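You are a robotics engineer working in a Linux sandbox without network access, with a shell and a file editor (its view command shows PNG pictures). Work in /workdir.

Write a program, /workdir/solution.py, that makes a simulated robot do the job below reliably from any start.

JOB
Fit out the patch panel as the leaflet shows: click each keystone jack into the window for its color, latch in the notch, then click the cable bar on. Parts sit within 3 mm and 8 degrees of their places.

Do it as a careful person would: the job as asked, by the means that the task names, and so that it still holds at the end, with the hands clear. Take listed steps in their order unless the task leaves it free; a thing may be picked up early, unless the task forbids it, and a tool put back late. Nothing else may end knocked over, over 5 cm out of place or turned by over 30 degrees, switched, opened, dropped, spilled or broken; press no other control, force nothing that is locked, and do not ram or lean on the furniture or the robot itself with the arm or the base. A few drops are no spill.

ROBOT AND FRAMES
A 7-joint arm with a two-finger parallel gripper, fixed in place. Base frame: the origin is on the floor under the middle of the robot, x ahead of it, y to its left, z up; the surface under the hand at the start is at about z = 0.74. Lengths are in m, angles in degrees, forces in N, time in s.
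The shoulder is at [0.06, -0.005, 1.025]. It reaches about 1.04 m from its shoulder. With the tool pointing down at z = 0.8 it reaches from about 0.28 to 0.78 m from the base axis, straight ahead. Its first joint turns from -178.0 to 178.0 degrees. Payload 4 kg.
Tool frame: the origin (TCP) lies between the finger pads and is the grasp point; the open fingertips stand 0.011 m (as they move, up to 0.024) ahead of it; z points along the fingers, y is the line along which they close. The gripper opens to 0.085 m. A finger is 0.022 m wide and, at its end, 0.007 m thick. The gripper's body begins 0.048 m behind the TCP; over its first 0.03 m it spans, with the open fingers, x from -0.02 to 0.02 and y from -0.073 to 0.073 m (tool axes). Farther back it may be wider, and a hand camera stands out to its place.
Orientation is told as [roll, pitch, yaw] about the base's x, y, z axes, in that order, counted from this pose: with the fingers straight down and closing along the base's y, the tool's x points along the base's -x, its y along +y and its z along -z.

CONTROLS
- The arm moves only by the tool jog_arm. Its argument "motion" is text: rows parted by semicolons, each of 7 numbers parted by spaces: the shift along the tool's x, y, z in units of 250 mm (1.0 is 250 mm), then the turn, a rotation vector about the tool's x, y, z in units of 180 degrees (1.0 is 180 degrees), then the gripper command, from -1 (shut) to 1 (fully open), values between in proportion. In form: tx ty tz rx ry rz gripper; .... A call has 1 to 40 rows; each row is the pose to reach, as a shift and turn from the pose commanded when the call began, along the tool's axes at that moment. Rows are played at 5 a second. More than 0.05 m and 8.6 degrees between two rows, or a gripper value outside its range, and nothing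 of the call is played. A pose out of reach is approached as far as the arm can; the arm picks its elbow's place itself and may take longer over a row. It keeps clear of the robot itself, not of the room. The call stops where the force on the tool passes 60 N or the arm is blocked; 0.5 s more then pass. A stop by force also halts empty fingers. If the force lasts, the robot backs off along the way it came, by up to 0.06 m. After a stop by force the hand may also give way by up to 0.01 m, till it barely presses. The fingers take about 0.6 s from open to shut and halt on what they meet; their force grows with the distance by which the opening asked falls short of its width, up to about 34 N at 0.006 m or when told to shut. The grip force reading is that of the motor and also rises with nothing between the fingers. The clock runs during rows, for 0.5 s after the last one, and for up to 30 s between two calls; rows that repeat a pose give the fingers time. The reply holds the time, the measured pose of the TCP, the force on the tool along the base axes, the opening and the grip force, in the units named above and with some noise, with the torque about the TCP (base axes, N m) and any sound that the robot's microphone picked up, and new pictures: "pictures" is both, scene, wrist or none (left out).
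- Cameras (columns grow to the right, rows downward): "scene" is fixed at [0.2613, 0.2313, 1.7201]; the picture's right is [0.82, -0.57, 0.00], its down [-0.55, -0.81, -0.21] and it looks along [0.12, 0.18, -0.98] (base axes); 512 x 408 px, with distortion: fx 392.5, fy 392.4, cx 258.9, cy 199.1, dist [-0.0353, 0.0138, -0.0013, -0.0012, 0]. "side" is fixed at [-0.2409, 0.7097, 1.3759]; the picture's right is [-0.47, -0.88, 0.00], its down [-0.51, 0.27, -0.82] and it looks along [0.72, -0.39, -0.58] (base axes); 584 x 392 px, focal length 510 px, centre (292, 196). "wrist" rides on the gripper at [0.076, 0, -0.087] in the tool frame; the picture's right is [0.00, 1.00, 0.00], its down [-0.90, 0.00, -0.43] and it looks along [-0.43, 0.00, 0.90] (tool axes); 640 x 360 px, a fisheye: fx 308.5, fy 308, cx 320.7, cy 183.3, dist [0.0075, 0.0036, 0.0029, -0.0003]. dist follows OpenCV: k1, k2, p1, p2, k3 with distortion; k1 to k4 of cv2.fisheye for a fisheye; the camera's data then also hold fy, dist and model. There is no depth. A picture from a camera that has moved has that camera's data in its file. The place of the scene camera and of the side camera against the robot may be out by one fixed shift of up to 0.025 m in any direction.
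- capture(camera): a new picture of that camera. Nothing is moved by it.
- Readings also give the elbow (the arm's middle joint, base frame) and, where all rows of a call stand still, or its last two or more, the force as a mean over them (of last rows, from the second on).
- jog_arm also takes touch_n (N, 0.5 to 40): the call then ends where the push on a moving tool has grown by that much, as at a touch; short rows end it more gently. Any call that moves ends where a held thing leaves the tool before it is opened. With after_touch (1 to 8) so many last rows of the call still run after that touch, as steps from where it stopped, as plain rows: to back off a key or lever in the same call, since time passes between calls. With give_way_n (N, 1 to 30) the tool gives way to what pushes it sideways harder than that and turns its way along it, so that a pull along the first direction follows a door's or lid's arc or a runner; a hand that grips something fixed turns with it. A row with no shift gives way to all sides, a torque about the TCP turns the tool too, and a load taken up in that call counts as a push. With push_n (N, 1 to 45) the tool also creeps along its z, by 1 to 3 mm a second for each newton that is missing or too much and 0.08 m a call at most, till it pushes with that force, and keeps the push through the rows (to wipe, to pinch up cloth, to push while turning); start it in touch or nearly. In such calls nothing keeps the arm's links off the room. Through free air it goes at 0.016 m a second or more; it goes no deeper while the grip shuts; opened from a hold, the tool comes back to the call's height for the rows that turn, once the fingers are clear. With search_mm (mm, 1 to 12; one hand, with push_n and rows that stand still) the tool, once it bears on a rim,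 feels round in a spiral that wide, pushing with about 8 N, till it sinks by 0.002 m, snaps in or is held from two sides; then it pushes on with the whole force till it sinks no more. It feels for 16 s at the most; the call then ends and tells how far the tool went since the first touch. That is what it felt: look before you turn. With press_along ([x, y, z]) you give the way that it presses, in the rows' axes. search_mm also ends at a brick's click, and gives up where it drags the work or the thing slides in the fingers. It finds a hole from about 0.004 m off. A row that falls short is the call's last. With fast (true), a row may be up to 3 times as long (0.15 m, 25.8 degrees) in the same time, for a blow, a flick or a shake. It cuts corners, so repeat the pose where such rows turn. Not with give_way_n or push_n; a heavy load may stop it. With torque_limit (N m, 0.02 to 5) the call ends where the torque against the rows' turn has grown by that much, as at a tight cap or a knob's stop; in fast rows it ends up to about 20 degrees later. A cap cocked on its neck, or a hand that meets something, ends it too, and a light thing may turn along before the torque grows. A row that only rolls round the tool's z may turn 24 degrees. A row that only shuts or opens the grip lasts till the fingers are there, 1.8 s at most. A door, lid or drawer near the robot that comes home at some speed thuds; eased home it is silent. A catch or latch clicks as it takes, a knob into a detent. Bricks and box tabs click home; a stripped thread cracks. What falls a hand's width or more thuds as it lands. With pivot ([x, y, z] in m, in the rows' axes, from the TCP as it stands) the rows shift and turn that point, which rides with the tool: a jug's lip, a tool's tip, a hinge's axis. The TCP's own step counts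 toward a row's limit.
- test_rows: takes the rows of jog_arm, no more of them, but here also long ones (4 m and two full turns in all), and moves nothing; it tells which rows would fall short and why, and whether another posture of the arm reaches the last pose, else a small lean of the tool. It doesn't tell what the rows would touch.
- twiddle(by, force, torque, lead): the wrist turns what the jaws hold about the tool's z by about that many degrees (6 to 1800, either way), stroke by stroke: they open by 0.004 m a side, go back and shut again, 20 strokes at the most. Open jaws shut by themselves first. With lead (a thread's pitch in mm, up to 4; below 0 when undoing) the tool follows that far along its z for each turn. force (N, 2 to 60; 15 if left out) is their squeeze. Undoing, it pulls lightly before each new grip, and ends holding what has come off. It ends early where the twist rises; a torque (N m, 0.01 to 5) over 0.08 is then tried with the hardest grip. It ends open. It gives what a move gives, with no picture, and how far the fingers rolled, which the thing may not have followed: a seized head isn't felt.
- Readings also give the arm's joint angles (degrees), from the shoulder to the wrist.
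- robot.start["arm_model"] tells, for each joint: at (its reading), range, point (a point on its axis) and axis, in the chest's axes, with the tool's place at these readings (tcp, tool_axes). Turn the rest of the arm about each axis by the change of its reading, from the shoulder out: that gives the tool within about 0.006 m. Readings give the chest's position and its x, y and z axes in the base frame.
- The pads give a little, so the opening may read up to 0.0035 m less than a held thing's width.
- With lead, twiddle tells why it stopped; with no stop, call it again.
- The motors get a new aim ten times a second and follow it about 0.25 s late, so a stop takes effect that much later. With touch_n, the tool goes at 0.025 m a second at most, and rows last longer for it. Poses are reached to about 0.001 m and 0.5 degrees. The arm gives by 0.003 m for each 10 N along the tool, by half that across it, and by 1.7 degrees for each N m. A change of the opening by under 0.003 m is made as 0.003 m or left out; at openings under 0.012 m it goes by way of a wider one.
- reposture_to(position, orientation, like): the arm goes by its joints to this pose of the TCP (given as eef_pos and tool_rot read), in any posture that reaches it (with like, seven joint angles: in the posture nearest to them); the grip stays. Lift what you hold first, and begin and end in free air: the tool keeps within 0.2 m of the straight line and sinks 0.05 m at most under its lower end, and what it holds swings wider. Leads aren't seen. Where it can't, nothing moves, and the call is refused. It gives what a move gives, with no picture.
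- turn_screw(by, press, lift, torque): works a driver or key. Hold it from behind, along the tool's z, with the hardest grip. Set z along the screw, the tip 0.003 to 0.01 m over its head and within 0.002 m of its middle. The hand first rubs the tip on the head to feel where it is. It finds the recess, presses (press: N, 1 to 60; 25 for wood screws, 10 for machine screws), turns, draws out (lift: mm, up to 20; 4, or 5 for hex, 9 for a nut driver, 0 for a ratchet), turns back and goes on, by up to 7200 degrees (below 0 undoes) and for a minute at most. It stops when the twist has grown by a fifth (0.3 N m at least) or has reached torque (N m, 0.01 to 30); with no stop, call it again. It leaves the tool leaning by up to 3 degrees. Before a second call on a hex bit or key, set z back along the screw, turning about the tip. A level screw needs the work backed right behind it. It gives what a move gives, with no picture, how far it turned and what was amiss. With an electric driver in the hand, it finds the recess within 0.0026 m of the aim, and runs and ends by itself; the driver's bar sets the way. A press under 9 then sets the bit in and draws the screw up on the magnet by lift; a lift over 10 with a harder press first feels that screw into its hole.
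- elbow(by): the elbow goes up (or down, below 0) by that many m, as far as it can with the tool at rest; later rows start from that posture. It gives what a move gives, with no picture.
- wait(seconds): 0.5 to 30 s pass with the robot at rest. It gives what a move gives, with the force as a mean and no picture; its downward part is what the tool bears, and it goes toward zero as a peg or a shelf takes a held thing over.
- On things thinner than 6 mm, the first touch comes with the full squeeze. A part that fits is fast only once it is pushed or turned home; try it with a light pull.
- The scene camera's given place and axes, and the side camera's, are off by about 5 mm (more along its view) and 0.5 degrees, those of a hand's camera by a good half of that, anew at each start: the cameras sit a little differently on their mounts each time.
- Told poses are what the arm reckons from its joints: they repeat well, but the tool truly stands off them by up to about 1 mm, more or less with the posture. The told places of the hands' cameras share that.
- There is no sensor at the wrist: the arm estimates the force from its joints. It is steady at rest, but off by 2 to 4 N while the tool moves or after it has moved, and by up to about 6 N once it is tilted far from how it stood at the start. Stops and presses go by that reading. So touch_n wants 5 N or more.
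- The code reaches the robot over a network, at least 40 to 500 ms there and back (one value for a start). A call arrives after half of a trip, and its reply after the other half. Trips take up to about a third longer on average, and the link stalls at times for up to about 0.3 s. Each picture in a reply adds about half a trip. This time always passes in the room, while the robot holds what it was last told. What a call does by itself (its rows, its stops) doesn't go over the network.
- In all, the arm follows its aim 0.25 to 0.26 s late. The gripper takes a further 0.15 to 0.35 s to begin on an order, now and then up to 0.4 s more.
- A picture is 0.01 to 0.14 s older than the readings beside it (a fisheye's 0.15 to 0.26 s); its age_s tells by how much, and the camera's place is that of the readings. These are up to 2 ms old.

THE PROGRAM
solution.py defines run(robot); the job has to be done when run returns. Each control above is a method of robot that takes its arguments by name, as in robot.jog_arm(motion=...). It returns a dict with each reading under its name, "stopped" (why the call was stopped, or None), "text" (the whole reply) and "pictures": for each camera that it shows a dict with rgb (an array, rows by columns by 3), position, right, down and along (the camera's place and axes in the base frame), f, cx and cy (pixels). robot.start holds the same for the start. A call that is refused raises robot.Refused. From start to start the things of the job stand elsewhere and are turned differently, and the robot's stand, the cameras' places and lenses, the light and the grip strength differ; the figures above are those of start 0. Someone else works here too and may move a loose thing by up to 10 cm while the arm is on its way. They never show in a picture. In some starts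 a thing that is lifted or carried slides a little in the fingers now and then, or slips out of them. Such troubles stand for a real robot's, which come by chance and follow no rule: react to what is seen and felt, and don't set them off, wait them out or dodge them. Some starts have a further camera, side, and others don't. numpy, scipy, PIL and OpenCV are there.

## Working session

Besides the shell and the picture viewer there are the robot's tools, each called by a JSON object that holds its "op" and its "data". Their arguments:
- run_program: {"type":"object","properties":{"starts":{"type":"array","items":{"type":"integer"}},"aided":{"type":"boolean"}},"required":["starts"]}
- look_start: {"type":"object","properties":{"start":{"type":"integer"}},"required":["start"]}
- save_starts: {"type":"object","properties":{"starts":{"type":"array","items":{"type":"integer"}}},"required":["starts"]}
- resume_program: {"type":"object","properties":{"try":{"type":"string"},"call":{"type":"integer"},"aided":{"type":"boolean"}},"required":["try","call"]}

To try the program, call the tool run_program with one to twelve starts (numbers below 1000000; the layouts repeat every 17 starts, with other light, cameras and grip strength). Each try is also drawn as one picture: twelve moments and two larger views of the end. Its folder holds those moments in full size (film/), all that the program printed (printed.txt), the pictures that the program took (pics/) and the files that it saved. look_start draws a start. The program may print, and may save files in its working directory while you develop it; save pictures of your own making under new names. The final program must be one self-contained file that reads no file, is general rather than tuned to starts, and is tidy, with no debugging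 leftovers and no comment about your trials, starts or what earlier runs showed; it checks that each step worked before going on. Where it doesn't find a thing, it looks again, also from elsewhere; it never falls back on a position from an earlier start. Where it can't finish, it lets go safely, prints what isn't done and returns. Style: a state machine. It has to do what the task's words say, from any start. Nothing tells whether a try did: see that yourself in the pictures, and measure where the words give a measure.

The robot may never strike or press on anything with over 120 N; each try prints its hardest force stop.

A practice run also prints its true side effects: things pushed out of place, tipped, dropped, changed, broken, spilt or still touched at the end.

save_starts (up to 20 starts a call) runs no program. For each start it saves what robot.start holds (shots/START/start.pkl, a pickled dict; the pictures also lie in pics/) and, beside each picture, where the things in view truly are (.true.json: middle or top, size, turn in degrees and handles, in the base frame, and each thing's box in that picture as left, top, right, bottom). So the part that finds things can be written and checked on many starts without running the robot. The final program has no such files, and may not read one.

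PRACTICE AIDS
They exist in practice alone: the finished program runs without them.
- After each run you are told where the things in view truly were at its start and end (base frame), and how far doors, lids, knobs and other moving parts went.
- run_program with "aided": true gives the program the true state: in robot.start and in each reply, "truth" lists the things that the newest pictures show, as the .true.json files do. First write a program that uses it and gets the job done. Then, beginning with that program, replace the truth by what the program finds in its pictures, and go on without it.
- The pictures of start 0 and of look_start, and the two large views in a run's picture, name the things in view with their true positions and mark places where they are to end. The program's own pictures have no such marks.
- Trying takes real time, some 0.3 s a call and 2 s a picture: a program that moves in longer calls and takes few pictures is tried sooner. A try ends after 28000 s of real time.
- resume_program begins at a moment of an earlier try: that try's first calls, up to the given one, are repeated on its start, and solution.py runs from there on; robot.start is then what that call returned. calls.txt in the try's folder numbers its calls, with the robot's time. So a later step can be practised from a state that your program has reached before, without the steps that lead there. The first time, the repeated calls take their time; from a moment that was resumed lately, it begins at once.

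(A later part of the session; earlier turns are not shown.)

```bash
cd /workdir; cat dev/s7_job.py
```

```text
# ---------------------------------------------------------------------------------------------
# The job
# ---------------------------------------------------------------------------------------------

ORDER = COLOURS + (BAR,)
TOUCH_FORCE = 6
PRESS_FORCES = (15, 25, 35, 45)
HOVER = 9 * MM
MOST_VISITS = 45


class Setback(Exception):
    """A move ended short, or a part is not as the step needs it."""


class Job:
    """A state machine: each state is a method that returns the next one, or None at the end."""

    def __init__(self, robot):
        self.robot, self.arm = robot, Arm(robot)
        self.eye = inverse(self.arm.tool) @ View(robot.start["pictures"]["wrist"]).told
        self.mount = np.eye(4)
        self.bench = None
        self.wanted = None    # the part whose turn it is
        self.name = None      # the part being handled: the wanted one, or one that is in its way
        self.step = None
        self.held = None      # its pose in the tool frame while it is in the fingers
        self.leads = {}       # for each jack, the places where it may be
        self.clicked = False
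        self.inspected = False
        self.skipped = []
        self.visits = collections.Counter()

    def run(self):
        state = self.find_panel
        while state:
            try:
                state = state()
            except (Setback, self.robot.Refused) as trouble:
                print(f"{self.name or 'panel'}: {trouble}")
                state = self.recover if self.count("setback") < MOST_VISITS else self.finish

    # ----- helpers

    def count(self, event, name=None):
        self.visits[event, name] += 1
        return self.visits[event, name]

    def require(self, condition, complaint=None):
        if not condition:
            raise Setback(complaint or self.arm.stopped or "the arm fell short")

    def snap(self):
        picture = self.robot.capture(camera="wrist")["pictures"]["wrist"]
        return View(picture, self.mount, self.arm.tool, self.arm.opening)

    def go(self, goal):
        name = None if self.held is None else self.name
        way = self.bench.route(self.arm.tool, goal, self.arm.opening, self.arm.last_joint, name, self.held)
        return self.arm.play(way + [goal])

    def look(self, target, reach, count, slant, name=None):
        """Pictures of a point from several sides."""
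        views = []
        for tool in self.bench.viewpoints(self.arm.tool, self.eye, target, reach, count, slant, self.arm.opening, name):
            self.go(tool)
            views.append(self.snap())
        return views

    def look_at_panel(self, xs, reach, count, slant):
        return [view for x in xs for view in self.look(apply(self.bench.panel, (x, 0, 0)), reach, count, slant)]

    def refit_panel(self, views, free_mount=False):
        """Fit the panel anew and keep the result if the views bear it out."""
        bench, held = self.bench, None if self.held is None else self.arm.tool @ self.held
        if not views:
            return False

        def hidden(view, points):
            eye = view.camera[:3, 3]
            covered = bench.hidden(eye, points)
            return covered if held is None else covered | hides(self.name, held, eye, points, 2 * MM)

        reaches = (8, 6, 4, 2.5, 2) if free_mount else (6, 4, 2.5, 2)
        panel, mount, agreement = fit_panel(views, bench.panel, free_mount, free_mount, hidden, reaches)
        if agreement > 0.55:
            bench.panel, self.mount = panel, mount
        return agreement > 0.55

    def follow(self, view, name, part, normal):
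        """The pose of a part that should be close to the given one, or None if the view doesn't show it there."""
        evidence = Evidence(name, [view], self.bench, apply(part, own_middle(name)))
        found = evidence.follow(part, normal)[1]
        return found if evidence.confirms(found, expected=True) else None

    def nearer_seat(self, part):
        """The seat of the part in hand; the bar fits both ways round."""
        seat = self.bench.seat(self.name)
        return seat @ turn(EZ, 180) if self.name == BAR and turn_between(seat, part) > 90 else seat

    def has_part(self):
        return self.held is not None and self.arm.opening > 5 * MM

    def release(self, width):
        self.arm.unload()
        self.arm.grip(width + FINGER_PLAY)
        self.held = None
        self.arm.move(backed_off(self.arm.tool), step=0.012)

    def lose_track(self, name, place=None):
        """Stop trusting a part's pose; a jack will be looked for at its last place first."""
        place = self.bench.place_of(name) if place is None else place
        self.bench.loose.pop(name, None)
        if name != BAR and place is not None:
            self.bench.glimpsed[name] = place
            self.leads[name] = [place]

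    def press(self):
        """Push along the tool, harder by stages, till there is a click."""
        clicks = self.arm.clicks
        for force in PRESS_FORCES:
            self.arm.hold_still(5, push_n=force)
            if self.arm.clicks > clicks:
                break

    # ----- states: getting the lie of the land

    def find_panel(self):
        attempt = self.count("find")
        if attempt > 8:
            return self.finish
        if attempt == 1:
            views = [View(picture) for camera, picture in self.robot.start["pictures"].items() if camera != "wrist"]
        else:
            self.arm.grip(FULL_OPENING)
            self.arm.lift(max(1.05 - self.arm.tool[2, 3], 0))
            lookout = turn(EZ, (0, 45, -45, 90, -90, 20, 135)[attempt - 2]) @ pose((0.42, 0, 1.05)) @ TOOL_DOWN
            self.arm.play(sweep(self.arm.tool, lookout, self.arm.last_joint))
            views = [self.snap(), View(self.robot.capture(camera="scene")["pictures"]["scene"])]
        rough = next((board for board in map(find_board, views) if board is not None), None)
        if rough is None:
            return self.find_panel
        self.bench = self.bench or Bench(rough)
        self.bench.panel = rough
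        views = self.look_at_panel([0], 0.33, 1, 5)
        panel = find_panel(views[0], rough) if views else None
        if panel is None:
            return self.find_panel
        self.bench.panel = fit_panel(views, panel, free_height=True)[0]
        views += self.look_at_panel((-0.22, 0.22), 0.33, 1, 5) + self.look_at_panel((0.06, -0.06), 0.21, 3, 30)
        if not self.refit_panel(views, free_mount=True):
            return self.find_panel
        self.bench.chroma = board_chroma(views, self.bench.panel)
        self.bench.leaflet = None
        self.bench.leaflet = spot_leaflet(views, self.bench)
        self.take_stock(views)
        return self.choose_part

    def take_stock(self, views, leads=1):
        """Note where the views show the parts that are still loose, with so many leads for each jack."""
        bench = self.bench
        if BAR not in bench.seated:
            bench.loose.pop(BAR, None)
            evidence = Evidence(BAR, views, bench, bench.panel[:3, 3])
            score, bar = fit_bar(evidence, spot_bar(views, bench), bench)
            if score > -0.05:
                bench.loose[BAR] = bar
        for name, places in spot_jacks(views, bench, [name for name in COLOURS if name not in bench.seated]).items():
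            self.leads[name] = places[:leads]
            known = bench.place_of(name)
            if places and (known is None or np.linalg.norm(known - places[0]) > 0.02):
                bench.loose.pop(name, None)
                bench.glimpsed[name] = places[0]

    def survey(self):
        """Look over the whole table again, each time from other places."""
        attempt = self.count("survey", self.wanted)
        if attempt > 6:
            return self.skip_part
        self.arm.grip(FULL_OPENING)
        reach, slant, y = ((0.33, 5, 0), (0.26, 22, 0.08), (0.26, 22, -0.08))[(attempt - 1) % 3]
        views = [view for x in (-0.25, 0, 0.25)
                 for view in self.look(apply(self.bench.panel, (x, y, 0)), reach, 2, slant)]
        self.take_stock(views, leads=min(attempt, 3))
        return self.locate

    def choose_part(self):
        left = [name for name in ORDER if name not in self.bench.seated + self.skipped]
        if left == [BAR] and self.skipped or not left:
            return self.finish
        if left == [BAR] and not self.inspected:
            return self.inspect
        self.wanted = self.name = left[0]
        return self.locate

    def locate(self):
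        """Find the pose of the part from close by."""
        bench, name = self.bench, self.name
        if self.count("visit", self.wanted) > MOST_VISITS:
            return self.skip_part
        if name == BAR:
            return self.locate_bar
        if name in bench.loose:
            self.lose_track(name)
        if not self.leads.get(name):
            return self.survey
        place = bench.glimpsed[name] = self.leads[name].pop(0)
        self.arm.grip(FULL_OPENING)
        views = self.look(place, 0.165, 3, 35, name)
        if not views:
            return self.locate
        spots = spot_jacks(views, bench, [other for other in COLOURS if other not in bench.seated])
        if not self.recognise(views, name, next((at for at in spots[name] if np.linalg.norm(at - place) < 0.035), place)):
            return self.locate
        for other, places in spots.items():
            for at in places[:2] if other != name else []:
                known = other in bench.loose and np.linalg.norm(bench.place_of(other) - at) < 0.012
                if np.linalg.norm(at - bench.place_of(name)) < 0.075 and (known or self.recognise(views, other, at)):
                    break
        return self.plan

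    def recognise(self, views, name, place):
        evidence = Evidence(name, views, self.bench, place)
        jack = fit_jack(evidence, place, self.bench)[1]
        found = evidence.confirms(jack) and evidence.colour(jack) == name
        if found:
            self.bench.loose[name] = jack
        return found

    def locate_bar(self):
        bench = self.bench
        if BAR not in bench.loose:
            return self.survey
        self.arm.grip(FULL_OPENING)
        rough = bench.loose[BAR]
        views = [view for x in (-0.08, 0.08) for view in self.look(apply(rough, (x, 0, 0.022)), 0.2, 2, 25, BAR)]
        evidence = Evidence(BAR, views, bench, bench.place_of(BAR))
        bar = fit_bar(evidence, [rough], bench)[1] if views else rough
        if not evidence.confirms(bar):
            return self.survey
        bench.loose[BAR] = bar
        return self.plan

    # ----- states: handling a part

    def plan(self):
        bench = self.bench
        if self.count("visit", self.wanted) > MOST_VISITS:
            return self.skip_part
        offset = inverse(self.nearer_seat(bench.loose[self.name])) @ bench.loose[self.name]
        if np.hypot(*offset[:2, 3]) < 4 * MM and turn_between(np.eye(4), offset) < 15 and (
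                offset[2, 3] < 1.5 * MM or self.count("proud", self.name) % 3):
            return self.press_home
        planner = Planner(bench, self.arm, self.name)
        self.step = planner.next_step() if self.name == self.wanted else planner.moving_step(only_aside=True)
        if self.step:
            return self.approach
        if self.name != self.wanted and self.wanted not in bench.loose:
            return self.choose_part
        # No room: make some by moving one of the parts nearest to this one or to its seat.
        ends = np.concatenate([apply(part, skin(self.wanted)) for part in (bench.loose[self.wanted], bench.seat(self.wanted))])
        gaps = {name: cKDTree(ends).query(bench.points_of(name))[0].min() + 0.02 * self.visits["aside", name]
                for name in ORDER if name not in bench.seated + [self.wanted] and bench.place_of(name) is not None}
        if not gaps or min(gaps.values()) > 0.09:
            self.name = self.wanted
            return self.survey
        self.name = min(gaps, key=gaps.get)
        self.count("aside", self.name)
        return self.locate

    def approach(self):
        """Bring the open fingers up to the part, and see that it is still where it was."""
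        step, name = self.step, self.name
        known = self.bench.loose[name]
        self.arm.grip(step.grip.width + FINGER_PLAY)
        self.require(self.go(backed_off(step.start @ step.grip.hold)))
        found = self.follow(self.snap(), name, known, EZ)
        if found is None or turn_between(known, found) > 12:
            return self.locate
        self.bench.loose[name] = found
        if name != BAR or is_upright(known):
            self.step = step._replace(start=squared(name, found))
        return self.pick

    def pick(self):
        step, arm = self.step, self.arm
        tool = step.start @ step.grip.hold
        self.require(arm.move(backed_off(tool, 16 * MM), step=0.012))
        arrived = arm.move(tool, step=5 * MM, touch_n=TOUCH_FORCE + 2)
        self.require(arrived or distance(arm.tool, tool) < 2 * MM, "the fingers met something on the way in")
        arm.grip(0)
        if not -3.5 * MM < arm.opening - step.grip.width < 1.8 * MM:
            width = arm.opening
            self.release(max(step.grip.width, width))
            raise Setback(f"the fingers closed to {width / MM:.1f} mm")
        shift = (inverse(arm.tool) @ step.start)[:3, 3] - inverse(step.grip.hold)[:3, 3]
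        self.held = shifted(inverse(step.grip.hold), shift * (1, 0, 1))
        del self.bench.loose[self.name]
        self.bench.glimpsed.pop(self.name, None)
        return self.roll if step.action == "roll" else self.carry

    def carry(self):
        step = self.step
        height = HOVER + (entry_height(self.name) if step.action == "seat" else 3 * MM)
        self.require(self.arm.move(within_reach(shifted(self.arm.tool, 0.015 * EZ)), step=0.008))
        self.require(self.go(shifted(step.goal @ inverse(self.held), EZ * height)))
        self.require(self.has_part(), "it slipped out of the fingers")
        return self.line_up if step.action == "seat" else self.set_down

    def roll(self):
        """Tip the bar up onto its feet by one leg."""
        way = [shifted(tool, EZ * min(0.3 * i, 2) * MM) for i, tool in enumerate(self.step.way)]
        self.require(self.arm.play(way + way[-1:]))
        return self.set_down

    def set_down(self):
        arm, name = self.arm, self.name
        gap = self.bench.height(apply(arm.tool @ self.held, skin(name)))
        arm.lift(-gap - 2.5 * MM, step=4 * MM, touch_n=5)
        self.require(self.has_part(), "it slipped out of the fingers")
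        self.bench.loose[name] = self.bench.rested(name, arm.tool @ self.held)
        self.release(self.step.grip.width)
        if name != self.wanted:
            self.lose_track(name) if name != BAR else None
            return self.choose_part
        return self.plan if name != BAR and is_upright(self.bench.loose[name]) else self.locate

    def line_up(self):
        """Measure the panel and the part in the fingers, and bring the one over the other."""
        arm, name = self.arm, self.name
        view = self.snap()
        self.require(self.refit_panel([view]), "the panel is not where it was")
        expected = arm.tool @ self.held
        found = self.follow(view, name, expected, arm.tool[:3, 1])
        self.require(found is not None and turn_between(found, expected) < 12, "it has shifted in the fingers")
        slide = apply(found, own_middle(name)) - apply(expected, own_middle(name))
        self.held = inverse(arm.tool) @ shifted(expected, slide)
        return self.enter

    def enter(self):
        """Lower the part into its window or over its pins, feeling round for them if it lands on the rim."""
        arm, entry, clicks = self.arm, entry_height(self.name), self.arm.clicks
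        home = self.nearer_seat(arm.tool @ self.held) @ inverse(self.held)
        above = shifted(home, EZ * (entry + 6 * MM))
        way = straight(arm.tool, above, step=4 * MM) + [above] + straight(above, shifted(home, -EZ * MM), step=4 * MM)
        arm.play(way, touch_n=TOUCH_FORCE)
        landing = arm.tool[2, 3]
        if landing - home[2, 3] > entry / 2:
            arm.hold_still(5, push_n=8, search_mm=4)
        self.require(self.has_part(), "it slipped out of the fingers")
        if arm.tool[2, 3] - home[2, 3] > entry / 2 and landing - arm.tool[2, 3] < entry / 2:
            self.require(self.count("miss", self.name) % 3, "it doesn't go in")
            arm.move(shifted(home, EZ * (entry + HOVER)), step=0.008)
            return self.line_up
        if arm.clicks == clicks:
            self.press()
        self.clicked = arm.clicks > clicks
        self.bench.loose[self.name] = home @ self.held
        self.release(self.step.grip.width)
        return self.check_seat if self.clicked else self.press_home

    def press_home(self):
        """Press on top of the part with the shut fingertips: on a jack's teeth, or over each leg of the bar."""
        arm, name = self.arm, self.name
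        seat, top = self.bench.seat(name), shape_of(name)[:, 1, 2].max()
        arm.grip(0)
        for x in (-PIN_X + 8 * MM, PIN_X - 8 * MM) if name == BAR else (0,):
            tools = [seat @ pose((x, 0, top + TIP)) @ turn(EZ, half_turn) @ TOOL_DOWN for half_turn in (0, 180)]
            tool = min(tools, key=lambda tool: strain(tool) + turn_between(arm.tool, tool) / 400)
            self.require(self.go(shifted(tool, EZ * 0.022)))
            arm.move(shifted(tool, -EZ * 4 * MM), step=4 * MM, touch_n=TOUCH_FORCE)
            self.press()
            arm.unload()
            arm.lift(APPROACH, step=0.012)
        arm.grip(0.03)
        return self.check_seat

    def check_seat(self):
        bench, name = self.bench, self.name
        seat = bench.seat(name)
        found = self.follow(self.snap(), name, seat, EZ)
        self.require(found is not None and distance(found, seat) < 2.5 * MM, "it isn't in its seat")
        del bench.loose[name]
        bench.seated.append(name)
        return self.choose_part

    def inspect(self):
        """Before the bar goes over them, see that every jack still sits in its window."""
        bench = self.bench
        self.arm.grip(FULL_OPENING)
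        views = self.look_at_panel((-0.05, 0.05), 0.19, 2, 20)
        self.inspected = self.count("inspect") > 2
        if not self.refit_panel(views):
            return self.find_panel
        for name in COLOURS:
            evidence = Evidence(name, views, bench, bench.seat(name)[:3, 3])
            votes = evidence.agreement(evidence.follow(bench.seat(name), EZ)[1])
            if votes and np.mean(votes) < 0.1:
                bench.seated.remove(name)
                self.lose_track(name, apply(bench.seat(name), JACK_MIDDLE))
                return self.choose_part
        self.inspected = True
        return self.choose_part

    # ----- states: when something goes wrong, and the end

    def recover(self):
        """Put down what is in the fingers, get clear, and look for the part afresh."""
        arm = self.arm
        if self.has_part():
            self.step = self.step._replace(action="move", goal=self.step.start)
            if self.count("put back", self.name) % 3:
                return self.carry
            return self.set_down
        if self.held is not None:
            below = (arm.tool @ self.held)[:3, 3]
            self.held = None
            self.lose_track(self.name, np.r_[below[:2], self.bench.floor(below) + 0.008])
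        arm.lift(0.05, step=0.012)
        return self.locate if self.name else self.find_panel

    def skip_part(self):
        self.skipped.append(self.wanted)
        return self.choose_part

    def finish(self):
        arm = self.arm
        try:
            if self.has_part():
                arm.lift(-self.bench.height(apply(arm.tool @ self.held, skin(self.name))), step=4 * MM, touch_n=5)
                self.release(self.step.grip.width)
            arm.lift(max(0.92 - arm.tool[2, 3], 0))
            arm.grip(FULL_OPENING)
        except self.robot.Refused as refusal:
            print(f"could not move clear: {refusal}")
        missing = [name for name in ORDER if not self.bench or name not in self.bench.seated]
        print("Not done: " + ", ".join(missing) if missing else "All eight jacks and the cable bar are clicked in.")


def run(robot):
    Job(robot).run()
```

```bash
cd /workdir; cat dev/s3_jack.py dev/s4_bar.py
```

```text
# ---------------------------------------------------------------------------------------------
# Fitting a part's pose to pictures
# ---------------------------------------------------------------------------------------------

# Chroma of the plastics, counted from that of the blue board, so that the camera's cast drops out.
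TINTS = {"blue": (-0.27, 0.51), "orange": (0.77, -0.82), "green": (-0.70, -0.77), "white": (0.14, -0.13),
         "red": (1.14, -0.13), "yellow": (0.29, -1.43), "purple": (0.56, 0.57), "pink": (0.63, 0.10)}
GREY_TINT = np.array([0.09, -0.10])

# Stages of a fit: the probes' distance from an edge, and the picture's blur in pixels.
COARSE, MEDIUM, FINE = (2 * MM, 2.5), (1 * MM, 1.3), (0.55 * MM, 0.6)


def likeness(name, tint):
    """From 0 to 1: how much a tint is that of the named jack."""
    if name == "white":
        return np.exp(-np.sum((tint - TINTS[name]) ** 2, -1) / 0.012)
    own, seen = np.subtract(TINTS[name], GREY_TINT), tint - GREY_TINT
    start = 0.3 if name == "blue" else 0.2
    return ramp(seen @ own / (own @ own), start, start + 0.45) * ramp(angle_between(seen, own), 24, 13)


@functools.lru_cache(maxsize=None)
def box_edges(is_bar):
    """Points along the edges of the jack or of the bar's rail, and the edges' directions."""
    boxes, spacing = (RAIL[None], 2.5 * MM) if is_bar else (JACK, 1.6 * MM)
    points, directions = [], []
    for box, axis, first, second in itertools.product(boxes, range(3), (0, 1), (0, 1)):
        along, across, other = np.roll(np.eye(3), -axis, 0)
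        count = round((box[1] - box[0])[axis] / spacing)
        line = np.interp((np.arange(count) + 0.5) / count, (0, 1), box[:, axis])
        line = line[:, None] * along + box[first] * across + box[second] * other
        filled = sum(box_distance(boxes, line + 0.05 * MM * (a * across + b * other)) < 0
                     for a, b in itertools.product((-1, 1), repeat=2))
        points += list(line[filled % 2 == 1])
        directions += [along] * np.sum(filled % 2 == 1)
    return np.array(points), np.array(directions)


def leg_edges(eye):
    """Points on the outlines of the bar's legs as seen from `eye`, and the outlines' directions."""
    points, directions = [], []
    for x in (-PIN_X, PIN_X):
        facing = unit((eye - x * EX) * (1, 1, 0))
        side = np.cross(EZ, facing)
        for sign, z in itertools.product((-1, 1), np.arange(1, 34, 3) * MM):
            points.append(x * EX + sign * LEG_RADIUS * side + z * EZ)
            directions.append(EZ)
        for angle in np.radians(np.arange(-75, 76 if eye[2] > 0 else 270, 10)):
            spoke = facing * np.cos(angle) + side * np.sin(angle)
            points.append(x * EX + LEG_RADIUS * spoke)
            directions.append(np.cross(EZ, spoke))
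    return np.array(points), np.array(directions)


@functools.lru_cache(maxsize=None)
def dark_marks(is_bar):
    """Pairs of points on a part: one on a dark mark, the other beside it."""
    if is_bar:
        pairs = [((x + 2 * a, 1.1 * b, 44), (x + 4 * a, 3 * b, 44))
                 for x in WINDOW_X / MM for a, b in ((1, 0), (-1, 0), (0, 1), (0, -1))]
    else:
        port = [((x, 3.2 * side - 0.4, 0), (x, 4.8 * side - 0.4, 0)) for x in range(-4, 5, 2) for side in (-1, 1)]
        port += [((4.8 * side, y, 0), (6.4 * side, y, 0)) for y in (-3, -1.3, 0.5, 2.2) for side in (-1, 1)]
        slots = [((x, y, z), (x, y + 1.6 * side, z)) for x in (-8.2, 8.2) for y in (-6.1, -2.47, 1.16, 4.8)
                 for z, side in ((23.4, 1), (24.6, -1), (25.8, 1), (27, -1))]
        tab = [((x, y, 15), (x, y, 12.5)) for x, y in ((-2, 11.5), (0, 11.5), (2, 11.5), (-3, 9.3), (-3, 10.6),
                                                       (3, 9.3), (3, 10.6))]
        pairs = port + slots + tab
    return np.array(pairs) * MM


@functools.lru_cache(maxsize=4096)
def probes(is_bar, eye, up, reach):
    """Pairs of points to compare in a picture taken from `eye` (part frame): first across edges, then at marks.

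    Also returns for each edge whether its first point alone (1) or its second alone (-1) lies inside the outline.
    The bar's upright faces mirror the table, so of its rail only the face that looks `up` is used.
    """
    eye, boxes = np.array(eye), BAR_SHAPE if is_bar else JACK
    points, directions = box_edges(is_bar)
    seen = ~blocked(boxes, points, eye - points)
    if is_bar:
        legs, leg_directions = leg_edges(eye)
        seen = np.r_[seen & (points @ up > (RAIL @ up).max() - 0.1 * MM), ~blocked(RAIL[None], legs, eye - legs)]
        points, directions = np.concatenate([points, legs]), np.concatenate([directions, leg_directions])
    points, directions = points[seen], directions[seen]
    across = np.cross(directions, unit(eye - points))
    keep = np.linalg.norm(across, axis=1) > np.arange(len(points)) * 0.618 % 1
    pairs = points[keep, None] + unit(across[keep])[:, None] * np.array([[1], [-1]]) * reach
    inside = ray_miss(boxes, eye, unit(pairs - eye)) < 0.05 * MM
    marks = dark_marks(is_bar)
    marks = marks[~blocked(boxes, marks[:, 1], eye - marks[:, 1])]
    return np.concatenate([pairs, marks]), inside[:, 0] * 1.0 - inside[:, 1]


class Evidence:
    """Scores poses of one part against pictures: edges where it has edges, its colour inside, its marks dark."""

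    def __init__(self, name, views, bench, place):
        self.name, self.views, self.chroma = name, views, bench.chroma
        self.layers = []
        for view in views:
            colour = 0 * view.clear if name == BAR else likeness(name, chroma(blur(view.rgb, 0.5)) - bench.chroma)
            eye, rays = view.camera[:3, 3], view.own_rays[2::4, 2::4] @ view.camera[:3, :3].T
            points = eye + rays * (np.linalg.norm(place - eye) - 8 * MM)
            covered = bench.hidden(eye, points.reshape(-1, 3), name).reshape(rays.shape[:2])
            covered = cv2.resize(np.float32(covered), view.clear.shape[::-1]) > 0.5
            image, usable = np.dstack([view.rgb, colour]), np.where(covered | (view.clear == 0), np.nan, 1)[..., None]
            self.layers.append({stage: np.float32(blur(image, stage[1]) * usable) for stage in (COARSE, MEDIUM, FINE)})
        self.random = np.random.default_rng(0)

    def votes(self, poses, stage):
        """For each view, what each probe says of each of a stack of poses that are turned much alike; NaN if hidden."""
        cell = 10 * stage[0]
        up = tuple(np.round(poses[0, 2, :3] / np.abs(poses[0, 2, :3]).max() * 0.51)) if self.name == BAR else None
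        for view, layers in zip(self.views, self.layers):
            eye = apply(inverse(poses[0]), view.camera[:3, 3])
            pairs, inside = probes(self.name == BAR, tuple(np.round(eye / cell) * cell), up, stage[0])
            values = sample(layers[stage], view.project(apply(poses, pairs.reshape(-1, 3))), outside=np.nan)
            step, count = values[:, ::2] - values[:, 1::2], len(inside)
            light = (values[:, ::2, :3] + values[:, 1::2, :3]) @ np.ones(3, np.float32) + 60
            contrast = np.sqrt(step[:, :count, :3] ** 2 @ np.ones(3, np.float32)) / light[:, :count]
            darker = -(step[:, count:, :3] @ np.ones(3, np.float32)) / light[:, count:]
            yield np.hstack([contrast / (contrast + 0.03) - 0.35 + step[:, :count, 3] * inside,
                             darker / (np.abs(darker) + 0.08) * 1.5 - 0.2])

    def score(self, poses, stage):
        return sum(np.nansum(votes, 1) for votes in self.votes(poses, stage)) / len(self.views) / 100

    def agreement(self, part):
        """The mean vote for a pose in each view that shows enough of it: about 0.5 if right, below 0 if nothing is there."""
        return [np.nanmean(votes) for votes in self.votes(part[None], FINE) if np.isfinite(votes).sum() > 30]

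    def confirms(self, part, expected=False):
        """Whether every view bears the pose out; less is asked where the part was expected."""
        votes = self.agreement(part)
        return bool(votes) and min(votes) > (0.05 if self.name == BAR else 0.14 if expected else 0.18)

    def improve(self, part, stage, spread, rounds, bonus=None):
        """Climb from a pose by rounds of random steps, of `spread` along and about the part's own axes."""
        pivot = pose(own_middle(self.name))
        for _ in range(rounds):
            steps = self.random.normal(size=(24, 6)) * spread
            steps = np.concatenate([np.zeros((1, 6)), steps, -steps])
            poses = part @ pivot @ step_pose(steps) @ inverse(pivot)
            scores = self.score(poses, stage) + (bonus(poses) if bonus else 0)
            part = part @ pivot @ step_pose(steps[np.argsort(-scores)[:6]].mean(0)) @ inverse(pivot)
        return float((self.score(part[None], stage) + (bonus(part[None]) if bonus else 0))[0]), part

    def narrow(self, guesses, spread, counts, bonus=None):
        """Refine guesses (score, pose) stage by stage, keeping so many of them at each; returns them best first."""
        stages = ((COARSE, 1, 5), (MEDIUM, 0.5, 6), (FINE, 0.25, 5), (FINE, 0.1, 8))
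        for count, (stage, share, rounds) in zip(counts, stages):
            if count:
                guesses = [self.improve(part, stage, spread * share, rounds, bonus) for _, part in ranked(guesses)[:count]]
        return ranked(guesses)

    def follow(self, part, normal):
        """The score and pose of a part that may have slid and turned a little, in a plane with that normal."""
        middle, normal = own_middle(self.name), np.abs(normal @ part[:3, :3])
        spread = np.r_[(1 - 0.9 * normal) * MM, normal * (0.006 if self.name == BAR else 0.06)]

        def staying(poses):
            shift = (apply(inverse(part) @ poses, middle[None])[:, 0] - middle) / MM
            return -0.003 * np.sum(shift ** 2 * (1 + 20 * normal), -1) - 0.003 * turn_between(part, poses)

        guesses = [self.improve(part, COARSE, 1.5 * spread, 6, staying), (0, part)]
        return self.narrow(guesses, spread, (0, 2, 2, 1), staying)[0]

    def colour(self, part):
        """The name of the plastic that the views show where a jack would be."""
        points = apply(part, JACK_MIDDLE + surface_points(boxes_mm((-4, 4, -4, 4, -7, 7)), 3 * MM))
        tints = [chroma(sample(view.rgb, view.project(points))[view.sees(points)]) for view in self.views]
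        tint = np.median(np.concatenate(tints + [np.zeros((1, 2))]), axis=0) - self.chroma
        if np.linalg.norm(tint - TINTS["white"]) < 0.16:
            return "white"
        return min((name for name in COLOURS if name != "white"),
                   key=lambda name: angle_between(tint - GREY_TINT, TINTS[name] - GREY_TINT))


def ranked(guesses):
    return sorted(guesses, key=lambda guess: -guess[0])


JACK_SPREAD = np.array([MM, MM, MM, 0.1, 0.1, 0.1])


def fit_jack(evidence, place, bench):
    """The score and pose of a jack that rests near a place, on any of its faces or aslant."""
    corners = surface_points(JACK, 1.0)
    faces = [turn(EY, 90 + slant) @ turn(EZ, 180 * side) for slant in (-22, 0, 22) for side in (0, 1)]
    faces += [turn(EX, angle) for angle in (0, 90, 180, -105)]
    shifts = step_pose([(x * MM, y * MM, 0, 0, 0, 0) for x in range(-6, 7, 3) for y in range(-6, 7, 3)])
    guesses = []
    for face in faces:
        found = []
        for angle in range(0, 360, 15):
            parts = shifts @ pose(place) @ turn(EZ, angle) @ face @ pose(-JACK_MIDDLE)
            parts[:, 2, 3] -= bench.height(apply(parts, corners))
            scores = evidence.score(parts, COARSE)
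            found.append((scores.max(), parts[scores.argmax()]))
        guesses += [guess for i, guess in enumerate(found) if guess[0] >= max(found[i - 1][0], found[(i + 1) % 24][0])]
    guesses = evidence.narrow(guesses, JACK_SPREAD, (24, 12, 4))
    seat = bench.seat(evidence.name)
    if np.linalg.norm((place - seat[:3, 3])[:2]) < 0.025:
        guesses = ranked(guesses + [evidence.follow(shifted(seat, EZ * rise * MM), EZ) for rise in (0, 2, 5)])
    body = pose((0, -0.7 * MM, 14.2 * MM))
    twins = [(0, guesses[0][1] @ body @ turn(EY, end) @ turn(EZ, side) @ inverse(body))
             for end in (0, 180) for side in (0, 90, 180, 270)]
    return evidence.narrow(guesses + evidence.narrow(twins[1:], JACK_SPREAD, (0, 7, 3)), JACK_SPREAD, (0, 0, 2, 1))[0]


BAR_SPREAD = np.array([1.5 * MM, 1.2 * MM, 1.2 * MM, 0.08, 0.008, 0.008])


def fit_bar(evidence, rough_poses, bench):
    """The score and pose of the bar at rest, grown from rough poses that may also be rolled."""
    pivot, outline = pose(RAIL.mean(0)), surface_points(BAR_SHAPE, 16 * MM)

    def height(poses):
        return bench.height(apply(poses, outline))

    def resting(poses):
        return -0.06 * np.maximum(np.abs(height(poses)) / MM - 0.7, 0)

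    guesses = [rough @ pivot @ turn(EX, roll) @ inverse(pivot) @ pose((0, 0, 0.02)) @ turn(axis, pitch) @ pose((0, 0, -0.02))
               for rough in rough_poses for roll in (-16, -8, 0, 8, 16) for pitch in (-2, 0, 2)
               for axis in [rough[:3, :3].T @ np.cross(EZ, rough[:3, 0])]]
    guesses = [shifted(guess, -EZ * height(guess)) for guess in guesses]
    guesses = [(evidence.score(guess[None], COARSE)[0], guess) for guess in guesses]
    return evidence.narrow(guesses, BAR_SPREAD, (14, 8, 4, 1), resting)[0]


# ---------------------------------------------------------------------------------------------
# Surveying the table
# ---------------------------------------------------------------------------------------------

def board_chroma(views, panel):
    grid = Map(panel, (-0.29, 0.29), (-0.13, 0.1), BOARD_TOP, 5 * MM)
    return np.median(chroma(np.concatenate([rgb[seen] for rgb, seen in map(grid.lay_out, views)])), axis=0)


def overhead(views, bench, names, z=-3 * MM, with_bar=True):
    """A map of the table at a height, and for each colour how much the views show of it there.

    Only what stands out from its surroundings counts as white; so do the bar and the leaflet's edges.
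    """
    grid = Map(bench.panel, (-0.48, 0.48), (-0.24, 0.36), z, 2 * MM)
    sums, weights = np.zeros((2, len(names), *grid.points.shape[:2]))
    for view in views:
        rgb, seen = grid.lay_out(view)
        rays = unit(grid.points - view.camera[:3, 3])
        weight = cv2.erode(np.float32(seen), np.ones((7, 7))) * ramp(-rays[..., 2], 0.4, 0.8)
        tint = chroma(blur(rgb, 0.7)) - bench.chroma

        def beside(boxes, frame):
            return ray_miss(boxes, apply(inverse(frame), view.camera[:3, 3]), rays @ frame[:3, :3]) > 3 * MM

        if with_bar and BAR in bench.parts:
            weight *= beside(BAR_SHAPE, bench.parts[BAR])
        for i, name in enumerate(names):
            layer = likeness(name, tint)
            if name == "white":
                usual = cv2.medianBlur(np.uint8(rgb), 29)
                odd = ramp(np.linalg.norm(rgb - usual, axis=-1) / (usual.mean(-1) + 20), 0.1, 0.35)
                layer = layer * odd * beside(PANEL, bench.panel)
            sums[i] += weight * layer
            weights[i] += weight
    return grid, dict(zip(names, sums / (weights + 0.15)))


def spot_bar(views, bench):
    """Rough poses that the bar may have: lying on its side or standing."""
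    def lying(x, y):
        shape = rectangle(x, y, 0.118, 0.006) | rectangle(np.abs(x) - PIN_X, y + 0.022, 0.007, 0.018)
        return [patch(shape) - patch(rectangle(x, y + 0.012, 0.135, 0.034) & ~shape)]

    def straight_rail(x, y):
        rail = rectangle(x, y, 0.118, 0.0075)
        return [patch(rail) - patch(rectangle(x, y, 0.14, 0.02) & ~rail)]

    found = []
    for height, stencil, span, roll in ((7.5 * MM, lying, 360, -LYING_ROLL), (39.5 * MM, straight_rail, 180, 0)):
        grid, layers = overhead(views, bench, ["white"], BOARD_TOP + height + 4 * MM, with_bar=False)
        layer, kept = layers["white"] * ~bench.on_leaflet(grid.points), []
        for _, place in grid.match([layer], stencil, 0.146, np.arange(0, span, 2)):
            if len(kept) < 2 and all(turn_between(place, other) > 8 for other in kept):
                kept.append(place)
        found += [shifted(place, -4 * MM * EZ) @ turn(EX, roll) @ pose(-RAIL.mean(0)) for place in kept]
    return found


def spot_leaflet(views, bench):
    """The middle of the leaflet's foot behind the board, with x along it, or None."""
    def stencil(x, y):
        foot = rectangle(x, y, LEAFLET_WIDTH / 2, 0.003)
        return [patch(foot) - patch(rectangle(x, y + 0.016, LEAFLET_WIDTH / 2, 0.01))
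                - 0.2 * patch(rectangle(x, y, LEAFLET_WIDTH / 2 + 0.04, 0.003) & ~foot)]

    grid, layers = overhead(views, bench, ["white"], TABLE_TOP + 2 * MM, with_bar=False)
    behind = grid.local[..., 1] > BOARD[0, 1, 1] + 0.015
    score, foot = grid.match([layers["white"] * behind], stencil, 0.26, np.arange(-40, 41, 1.5))[0]
    return foot if score > 0.22 else None


def spot_jacks(views, bench, names):
    """For each name, the places where the views show a patch of that colour, likeliest first."""
    grid, layers = overhead(views, bench, names)
    free = ~bench.on_leaflet(grid.points) * ramp(grid.local[..., 1], -0.24, -0.19)
    places = {}
    for name, layer in layers.items():
        blob = blur(layer * free, 3) - 0.6 * blur(layer * free, 10)
        peaks = np.argwhere((blob == cv2.dilate(blob, np.ones((15, 15)))) & (blob > (0.07 if name == "white" else 0.15)))
        places[name] = [grid.points[row, column] for row, column in sorted(peaks, key=lambda at: -blob[tuple(at)])]
    return places
```

```bash
cd /workdir; cat dev/s5_bench.py dev/s6_plan.py
```

```text
# ---------------------------------------------------------------------------------------------
# Room to move
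# ---------------------------------------------------------------------------------------------

# The hand may come this much closer to what it works on top of than to things beside it.
FLOOR_SLACK = 2.5 * MM
BALL = unit(surface_points(boxes_mm((-1, 1, -1, 1, -1, 1)), 0.4 * MM)) * (18 * MM, 18 * MM, 13 * MM)


@functools.lru_cache(maxsize=None)
def skin(name):
    return surface_points(shape_of(name), 5 * MM)


@functools.lru_cache(maxsize=None)
def skin_of_panel():
    points = surface_points(PANEL, 5 * MM)
    return points[points[:, 2] > -MM]


@functools.lru_cache(maxsize=None)
def hand_outline(opening_mm):
    """The hand's boxes, its body's grown for safety, and their corners."""
    boxes = np.concatenate([finger_boxes(opening_mm), grown(HAND_BODY, 4 * MM)])
    return boxes, surface_points(boxes, 1.0)


def hides(name, part, eye, points, margin):
    """Which points a part at that pose hides from `eye`, or nearly so."""
    local = apply(inverse(part), points)
    return blocked(grown(shape_of(name), margin), local, apply(inverse(part), eye) - local)


class Bench:
    """What is known of the work place, and how much room it leaves to the hand."""

    def __init__(self, panel):
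        self.panel = panel
        self.chroma = None
        self.leaflet = None
        self.loose = {}
        self.glimpsed = {}
        self.seated = []
        rim = surface_points(boxes_mm((-300, 300, -140, 110, -11, -11)), 6 * MM)
        rim = rim[box_distance(BOARD, rim * (1, 1, 0) + EZ * BOARD[0, :, 2].mean()) > -MM]
        self.fixed = np.concatenate([rim, skin_of_panel()]) - EZ * FLOOR_SLACK

    @property
    def parts(self):
        return self.loose | {name: self.seat(name) for name in self.seated}

    def seat(self, name):
        """The pose in which a part belongs."""
        return self.panel if name == BAR else self.panel @ pose((WINDOW_X[COLOURS.index(name)], 0, -JACK_SEAT_DEPTH))

    def local(self, points):
        return apply(inverse(self.panel), points)

    def floor(self, points):
        """The height of the panel, the board or the table under points."""
        flat, height = self.local(points)[..., :2], TABLE_TOP
        for low, high in (BOARD[0], PANEL[0]):
            height = np.where(((flat > low[:2]) & (flat < high[:2])).all(-1), high[2], height)
        return self.panel[2, 3] + height

    def height(self, points):
        """How far the lowest of the points is above its floor."""
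        return (points[..., 2] - self.floor(points)).min(-1)

    def rested(self, name, part):
        return shifted(part, -EZ * self.height(apply(part, skin(name))))

    def place_of(self, name):
        return apply(self.loose[name], own_middle(name)) if name in self.loose else self.glimpsed.get(name)

    def points_of(self, name):
        """Points on a part; a jack that was only glimpsed counts as a ball round its place."""
        parts = self.parts
        if name in parts:
            return apply(parts[name], skin(name))
        return self.glimpsed[name] + BALL if name in self.glimpsed else np.zeros((0, 3))

    def loose_points(self, without=None):
        return np.concatenate([self.points_of(name) for name in COLOURS + (BAR,) if name != without])

    def on_leaflet(self, points):
        if self.leaflet is None:
            return np.zeros(points.shape[:-1], bool)
        local = apply(inverse(self.leaflet), points)
        return (np.abs(local[..., 0]) < LEAFLET_WIDTH / 2 + 0.06) & (local[..., 1] > -0.009)

    def obstacles(self, without=None):
        """Points on all that the hand might hit. Until the leaflet is found, all room behind the board counts as taken."""
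        foot, half = self.leaflet, LEAFLET_WIDTH / 2 + 0.03
        if foot is None:
            foot, half = self.panel @ pose((0, BOARD[0, 1, 1] + 0.04, TABLE_TOP)), 0.5
        x, z = np.meshgrid(np.arange(-half, half, 0.015), np.arange(0, 0.29, 0.013))
        wall = np.stack([x, 0.5 * z - 0.008, z], -1).reshape(-1, 3)
        return np.concatenate([apply(self.panel, self.fixed), apply(foot, wall), self.loose_points(without)])

    def room(self, tools, opening, without=None, held=None):
        """The least gap of the hand at the tool poses, and of the part `without` if held in it at that pose."""
        boxes, corners = hand_outline(round(opening / MM))
        if held is not None:
            corners = np.concatenate([corners, apply(held, skin(without))])
        points, least = self.obstacles(without), 0.1
        for tool in tools:
            outer = apply(tool, corners)
            least = min(least, self.height(outer) + FLOOR_SLACK)
            near = points[points[:, 2] > outer[:, 2].min() - 0.03]
            near = apply(inverse(tool), near)
            near = near[(np.abs(near[:, :2]) < 0.15).all(1)]
            if len(near):
                least = min(least, box_distance(boxes, near).min())
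                if held is not None:
                    least = min(least, box_distance(shape_of(without), apply(inverse(held), near)).min())
        return least

    def hidden(self, eye, points, without=None, margin=1.5 * MM):
        """Which points other parts hide from `eye`, or nearly so."""
        covered = np.zeros(len(points), bool)
        for name, part in self.parts.items():
            if name != without:
                covered |= hides(name, part, eye, points, margin)
        return covered

    def route(self, start, goal, opening, last_joint, name=None, held=None):
        """A way from start to goal, raised as far as it takes to pass over everything."""
        for lift in (0, 0.015, 0.04, 0.07, 0.11, 0.16):
            level = min(start[2, 3], goal[2, 3]) + lift
            up, over = (shifted(end, EZ * max(level - end[2, 3], 0)) for end in (start, goal))
            across = [within_reach(tool) for tool in [up] + sweep(up, over, last_joint)]
            if self.room(across, opening, name, held) > (12 * MM if lift else 20 * MM):
                break
        return straight(start, across[0]) + across[1:] + straight(across[-1], goal)

    def viewpoints(self, tool, eye, target, distance, count, slant, opening=FULL_OPENING, without=None):
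        """Tool poses from which the hand's camera sees the target from different sides, in a handy order."""
        tools = np.array([turn(EZ, bearing) @ turn(EY, lean) @ turn(EZ, twist - bearing) @ TOOL_DOWN
                          for lean, bearings in ((0, 1), (14, 8), (28, 8))
                          for bearing in np.arange(bearings) * 45 for twist in range(0, 360, 20)])
        sight = (tools @ eye)[:, :3, 2]
        tools[:, :3, 3] = target - sight * distance - (tools @ eye)[:, :3, 3]
        cost = 2 * strain(tools) + np.abs(angle_between(sight, -EZ) - slant) / 40
        cost += np.abs(posture(tools)[3] - posture(tool)[3]) / 500
        chosen, apart = [], np.ones((2, len(tools)))
        nearest = np.linalg.norm(self.loose_points(without) - target, axis=1).min(initial=1)
        margin = np.clip(nearest / 2 - 4 * MM, 0, 10 * MM)
        while len(chosen) < count and np.isfinite(cost).any():
            best = np.argmin(cost - 1.6 * apart[0] - 0.5 * apart[1])
            cost[best] = np.inf
            covered = without and self.hidden((tools[best] @ eye)[:3, 3], target[None], without, margin)[0]
            if not covered and self.room(tools[best][None], opening) > 12 * MM:
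                chosen.append(tools[best])
                apart = np.minimum(apart, [angle_between(sight, sight[best]) / 55, turn_between(tools[best], tools) / 90])
        chosen.sort(key=lambda view: posture(view)[3])
        nearer_first = not chosen or abs(posture(chosen[0])[3] - posture(tool)[3]) < abs(posture(chosen[-1])[3] - posture(tool)[3])
        return chosen if nearer_first else chosen[::-1]


# ---------------------------------------------------------------------------------------------
# Choosing the grip and where to take a part
# ---------------------------------------------------------------------------------------------

# hold: the tool's pose in the part's frame; width: what the fingers close on; use: what the grip is good for.
Grip = collections.namedtuple("Grip", "hold width use cost")
# action: seat, roll or move; start, goal: the part's poses when it is taken and let go; way: the tool's poses in a roll.
Step = collections.namedtuple("Step", "action grip start goal way", defaults=[None])

FINGER_PLAY = 11 * MM
APPROACH = 45 * MM
CLEARANCE = 2.5 * MM
MOST_TILT, MOST_STRAIN, DETOUR = 63, 1.7, 1.3
JACK_RESTS = [np.eye(4), turn(EY, 90), turn(EY, -90), turn(EX, 90), turn(EX, -104)]
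BAR_RESTS = [np.eye(4), turn(EX, LYING_ROLL)]
FOOT_EDGE = pose((0, -LEG_RADIUS, 0))


def grip_pair(tip_mm, backward, closing, width_mm, use, cost=0.0):
    """Both grips with the fingertips at a point, the hand `backward` from there, closing along a line."""
    z = -np.asarray(backward)
    return [Grip(pose(np.multiply(tip_mm, MM) - z * TIP, np.column_stack([np.cross(y, z), y, z])),
                 width_mm * MM, use, cost) for y in (closing, -closing)]


def leaning(start, toward, degrees):
    return start * np.cos(np.radians(degrees)) + toward * np.sin(np.radians(degrees))


def clears_floor(grip):
    """Whether the hand stays above the floor with the part standing in this grip."""
    return apply(grip.hold, hand_outline(round((grip.width + FINGER_PLAY) / MM))[1])[:, 2].min() > MM


@functools.lru_cache(maxsize=None)
def grips_of(is_bar):
    """The grips on a jack, which keep the pads off its latch, or on the bar, whose y points up while it lies."""
    grips = []
    if is_bar:
        for x, lean in ((0, 0), (-20, 0), (20, 0), (0, -18), (0, 18), (0, -32), (0, 32)):
            cost = abs(x) / 50 + abs(lean) / 100
            grips += grip_pair((x, 0, 33), leaning(EZ, EX, lean), EY, 11.6, "move" if cost else "seat", cost)
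            for askew in (0, -10, 10):
                back = leaning(leaning(EY, EZ, askew), EX, lean)
                grips += grip_pair((x, 0, 39.5) - 6 * back, back, leaning(EZ, -EY, askew), 12, "move", cost + abs(askew) / 25)
        for x in (-PIN_X / MM, PIN_X / MM):
            grips += filter(clears_floor, grip_pair((x, -2, 13), leaning(EZ, EY, 61), EX, 14.8, "roll"))
        return grips
    grips += grip_pair((0, -0.7, 17.7), EZ, EY, 17.3, "seat")
    grips += grip_pair((0, -0.7, 15), EZ, EX, 16.4, "move", 0.1)
    for side in (-1, 1):
        for lean, x, z in ((35, 0.2, 19.8), (45, 0.9, 20.4), (55, 1.7, 20.7), (70, -2, 28), (90, -5, 28.5),
                           (110, -2.5, 31.2), (128, 0.3, 34)):
            back = leaning(EZ, side * EX, lean)
            grips += grip_pair((side * x, -0.7, z), back, EY, 17.3, "stand", min(abs(lean - 45) / 60, 0.3))
        for lean in (20, 35, 45, 54, 61, 75, 90, 105, 120, 135):
            back = leaning(EZ, side * EY, lean)
            grips += grip_pair((0, -0.7, 15) - back, back, EX, 16.4, "stand", min(abs(lean - 45) / 60, 0.2))
    grips = [grip if clears_floor(grip) else grip._replace(use="move") for grip in grips]
    for angle in range(0, 360, 15):
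        back = leaning(EX, EY, angle)
        grips += grip_pair((0, -0.7, 14.1) - 1.5 * back, back, EZ, 28.3, "move", 0.15)
    return grips


def tilt(tools):
    return angle_between(tools[..., :3, 2], -EZ)


def is_upright(part):
    return angle_between(part[:3, 2], EZ) < 15


def levelled(part):
    """The pose with the part's x made level and its z upright."""
    return pose(part[:3, 3]) @ turn(EZ, np.degrees(np.arctan2(part[1, 0], part[0, 0])))


def squared(name, part):
    """The pose to plan with: a part that stands is plumb, and a lying bar is rolled about its rail till it lies flat."""
    if name != BAR and not is_upright(part):
        return part
    middle = pose(own_middle(name))
    part = part @ turn(EZ, 180) if name == BAR and part[2, 1] < -0.5 else part
    rest = BAR_RESTS[0] if is_upright(part) else BAR_RESTS[1]
    return levelled(part @ middle) @ rest @ inverse(middle)


def backed_off(tool, length=APPROACH):
    return tool @ pose((0, 0, -length))


class Planner:
    """Finds the next step for a part: into its seat if it stands, else toward standing on a free spot."""

    def __init__(self, bench, arm, name):
        self.bench, self.arm, self.name = bench, arm, name
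        self.part, self.grips = squared(name, bench.loose[name]), grips_of(name == BAR)
        self.others = cKDTree(np.concatenate([bench.loose_points(name), apply(bench.panel, skin_of_panel())])[:, :2])

    def next_step(self):
        return self.direct_step(self.part) or self.moving_step()

    def free(self, tool, grip, clearance=CLEARANCE):
        """Whether the open fingers can come to a tool pose and leave it."""
        way = [backed_off(tool, length) for length in np.linspace(0, APPROACH, 4)]
        return self.bench.room(way, grip.width + FINGER_PLAY, self.name) > clearance

    def picks(self, part, uses):
        """The grips that can be taken on the part at a pose, each as much shallower as the floor asks."""
        found = []
        for grip in self.grips:
            tool = part @ grip.hold
            if grip.use in uses and tilt(tool) < MOST_TILT and abs(tool[2, 1]) < 0.6 and strain(tool) < MOST_STRAIN:
                pads = surface_points(finger_boxes(round((grip.width + FINGER_PLAY / 2) / MM))[:2], 4 * MM)
                back = max(1.4 * MM - self.bench.height(apply(tool, pads)), 0) / -tool[2, 2]
                grip = grip._replace(hold=backed_off(grip.hold, back), cost=grip.cost + strain(tool) + back / (20 * MM))
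                if back < (7 if self.name == BAR or grip.width > 25 * MM else 3.5) * MM and self.free(part @ grip.hold, grip):
                    found.append(grip)
        return found

    def reachable(self, step):
        pick, end = step.start @ step.grip.hold, step.goal @ step.grip.hold
        way = sweep(self.arm.tool, backed_off(pick), self.arm.last_joint) + straight(backed_off(pick), pick)
        way += step.way or sweep(shifted(pick, 0.03 * EZ), shifted(end, 0.03 * EZ))
        return self.arm.can_play(way + [end, backed_off(end)])

    def level(self, parts):
        """Whether the floor is of one height under and round a part at these poses; for the bar also where it is to stand."""
        around = boxes_mm((-121, 121, -2, 2, -22, 47)) if self.name == BAR else boxes_mm((-22, 22, -22, 22, -8, 36))
        return np.ptp(self.bench.floor(apply(parts, surface_points(around, 0.08))), axis=-1) < MM

    def gap(self, part):
        return self.others.query(apply(part, skin(self.name)[::3])[:, :2])[0].min()

    def direct_step(self, part, clearance=CLEARANCE):
        """A step that seats the standing part, or that rolls the lying bar onto its feet."""
        steps = []
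        if is_upright(part):
            for grip, half_turn in itertools.product(self.picks(part, ["seat"]), (0, 180) if self.name == BAR else (0,)):
                goal = self.bench.seat(self.name) @ turn(EZ, half_turn)
                spin = abs(posture(part @ grip.hold)[3] - posture(goal @ grip.hold)[3])
                steps.append((grip.cost + strain(goal @ grip.hold) + spin / 400, Step("seat", grip, part, goal)))
        elif self.name == BAR and self.level(part):
            goal = self.bench.rested(BAR, levelled(part @ FOOT_EDGE) @ inverse(FOOT_EDGE))
            rolling = np.array(straight(part @ FOOT_EDGE, goal @ FOOT_EDGE, degrees=5)) @ inverse(FOOT_EDGE)
            for grip in self.picks(part, ["roll"]):
                way = rolling @ grip.hold
                if self.gap(goal) > 4 * clearance and self.bench.room(way[::3], grip.width, BAR) > clearance:
                    steps.append((strain(way).max(), Step("roll", grip, part, goal, list(way))))
        for cost, step in sorted(steps, key=lambda item: item[0]):
            if cost < MOST_STRAIN and self.free(step.goal @ step.grip.hold, step.grip, clearance):
                if part is not self.part or self.reachable(step):
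                    return step
        return None

    def spots(self, rest):
        """Poses in which the part could rest that way on a free spot of the board."""
        rest = rest @ pose(-shape_of(self.name).mean((0, 1)))
        rest = shifted(rest, EZ * (BOARD_TOP - apply(rest, skin(self.name))[:, 2].min()))
        places = [pose((x, y, 0)) for x in np.arange(-0.27, 0.271, 0.03) for y in np.arange(-0.115, 0.09, 0.025)]
        spins = np.array([turn(EZ, angle) @ rest for angle in range(0, 360, 15)])
        goals = (self.bench.panel @ np.array(places)[:, None] @ spins).reshape(-1, 4, 4)
        goals = goals[self.level(goals)]
        gaps = self.others.query(apply(goals, surface_points(shape_of(self.name)[:3], 0.04))[..., :2])[0].min(1)
        return goals[gaps > 0.018], gaps[gaps > 0.018]

    def outlook(self, goals):
        """How awkward the step after this one would be from each of the goals."""
        costs, upright = [], is_upright(goals[0])
        for grip in self.grips:
            if grip.use == "seat" and upright:
                tools, seat = goals @ grip.hold, self.bench.seat(self.name) @ grip.hold
                costs.append(strain(tools) + strain(seat) + np.abs(posture(tools)[3] - posture(seat)[3]) / 400)
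            elif grip.use == "stand" and not upright and tilt(goals[0] @ grip.hold) < 47:
                costs.append(DETOUR + grip.cost + strain(goals @ grip.hold))
            elif grip.use == "roll" and not upright:
                rolled = [goals @ FOOT_EDGE @ turn(EX, -angle) @ inverse(FOOT_EDGE) @ grip.hold for angle in (0, 50, LYING_ROLL)]
                costs.append(strain(np.array(rolled)).max(0))
        return np.min(costs, axis=0)

    def can_go_on(self, goal):
        if self.name == BAR or is_upright(goal):
            return self.direct_step(goal, CLEARANCE + MM) is not None
        return bool(self.picks(goal, ["stand"]))

    def moving_step(self, only_aside=False):
        """The best step that takes the part to a free spot from which its next step can be done."""
        picks, options = self.picks(self.part, ["seat", "stand", "move"]), []
        for rest in BAR_RESTS if self.name == BAR else JACK_RESTS:
            grips = [grip for grip in picks if tilt(rest @ grip.hold) < MOST_TILT and abs((rest @ grip.hold)[2, 1]) < 0.24]
            goals, gaps = self.spots(rest) if grips else ([], [])
            if len(goals):
                cost = self.outlook(goals) + ramp(gaps, 0.045, 0.018) / 4
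                cost += 2 * ((distance(goals, self.part) < 0.04) & (turn_between(self.part, goals) < 35))
                cost += (distance(goals, self.part) + distance(goals, self.bench.seat(self.name))) / 2
                for grip in grips:
                    tools = goals @ grip.hold
                    total = cost + grip.cost + strain(tools) + turn_between(self.part @ grip.hold, tools) / 800
                    options += [(total[i], grip, goals[i]) for i in np.argsort(total)[:60] if strain(tools[i]) < 1]
        refusals = collections.Counter()
        for _, grip, goal in sorted(options, key=lambda option: option[0])[:400]:
            if refusals[id(grip)] < 3 and self.free(goal @ grip.hold, grip) and (only_aside or self.can_go_on(goal)):
                step = Step("move", grip, self.part, goal)
                if self.reachable(step):
                    return step
                refusals[id(grip)] += 1
        return None
```

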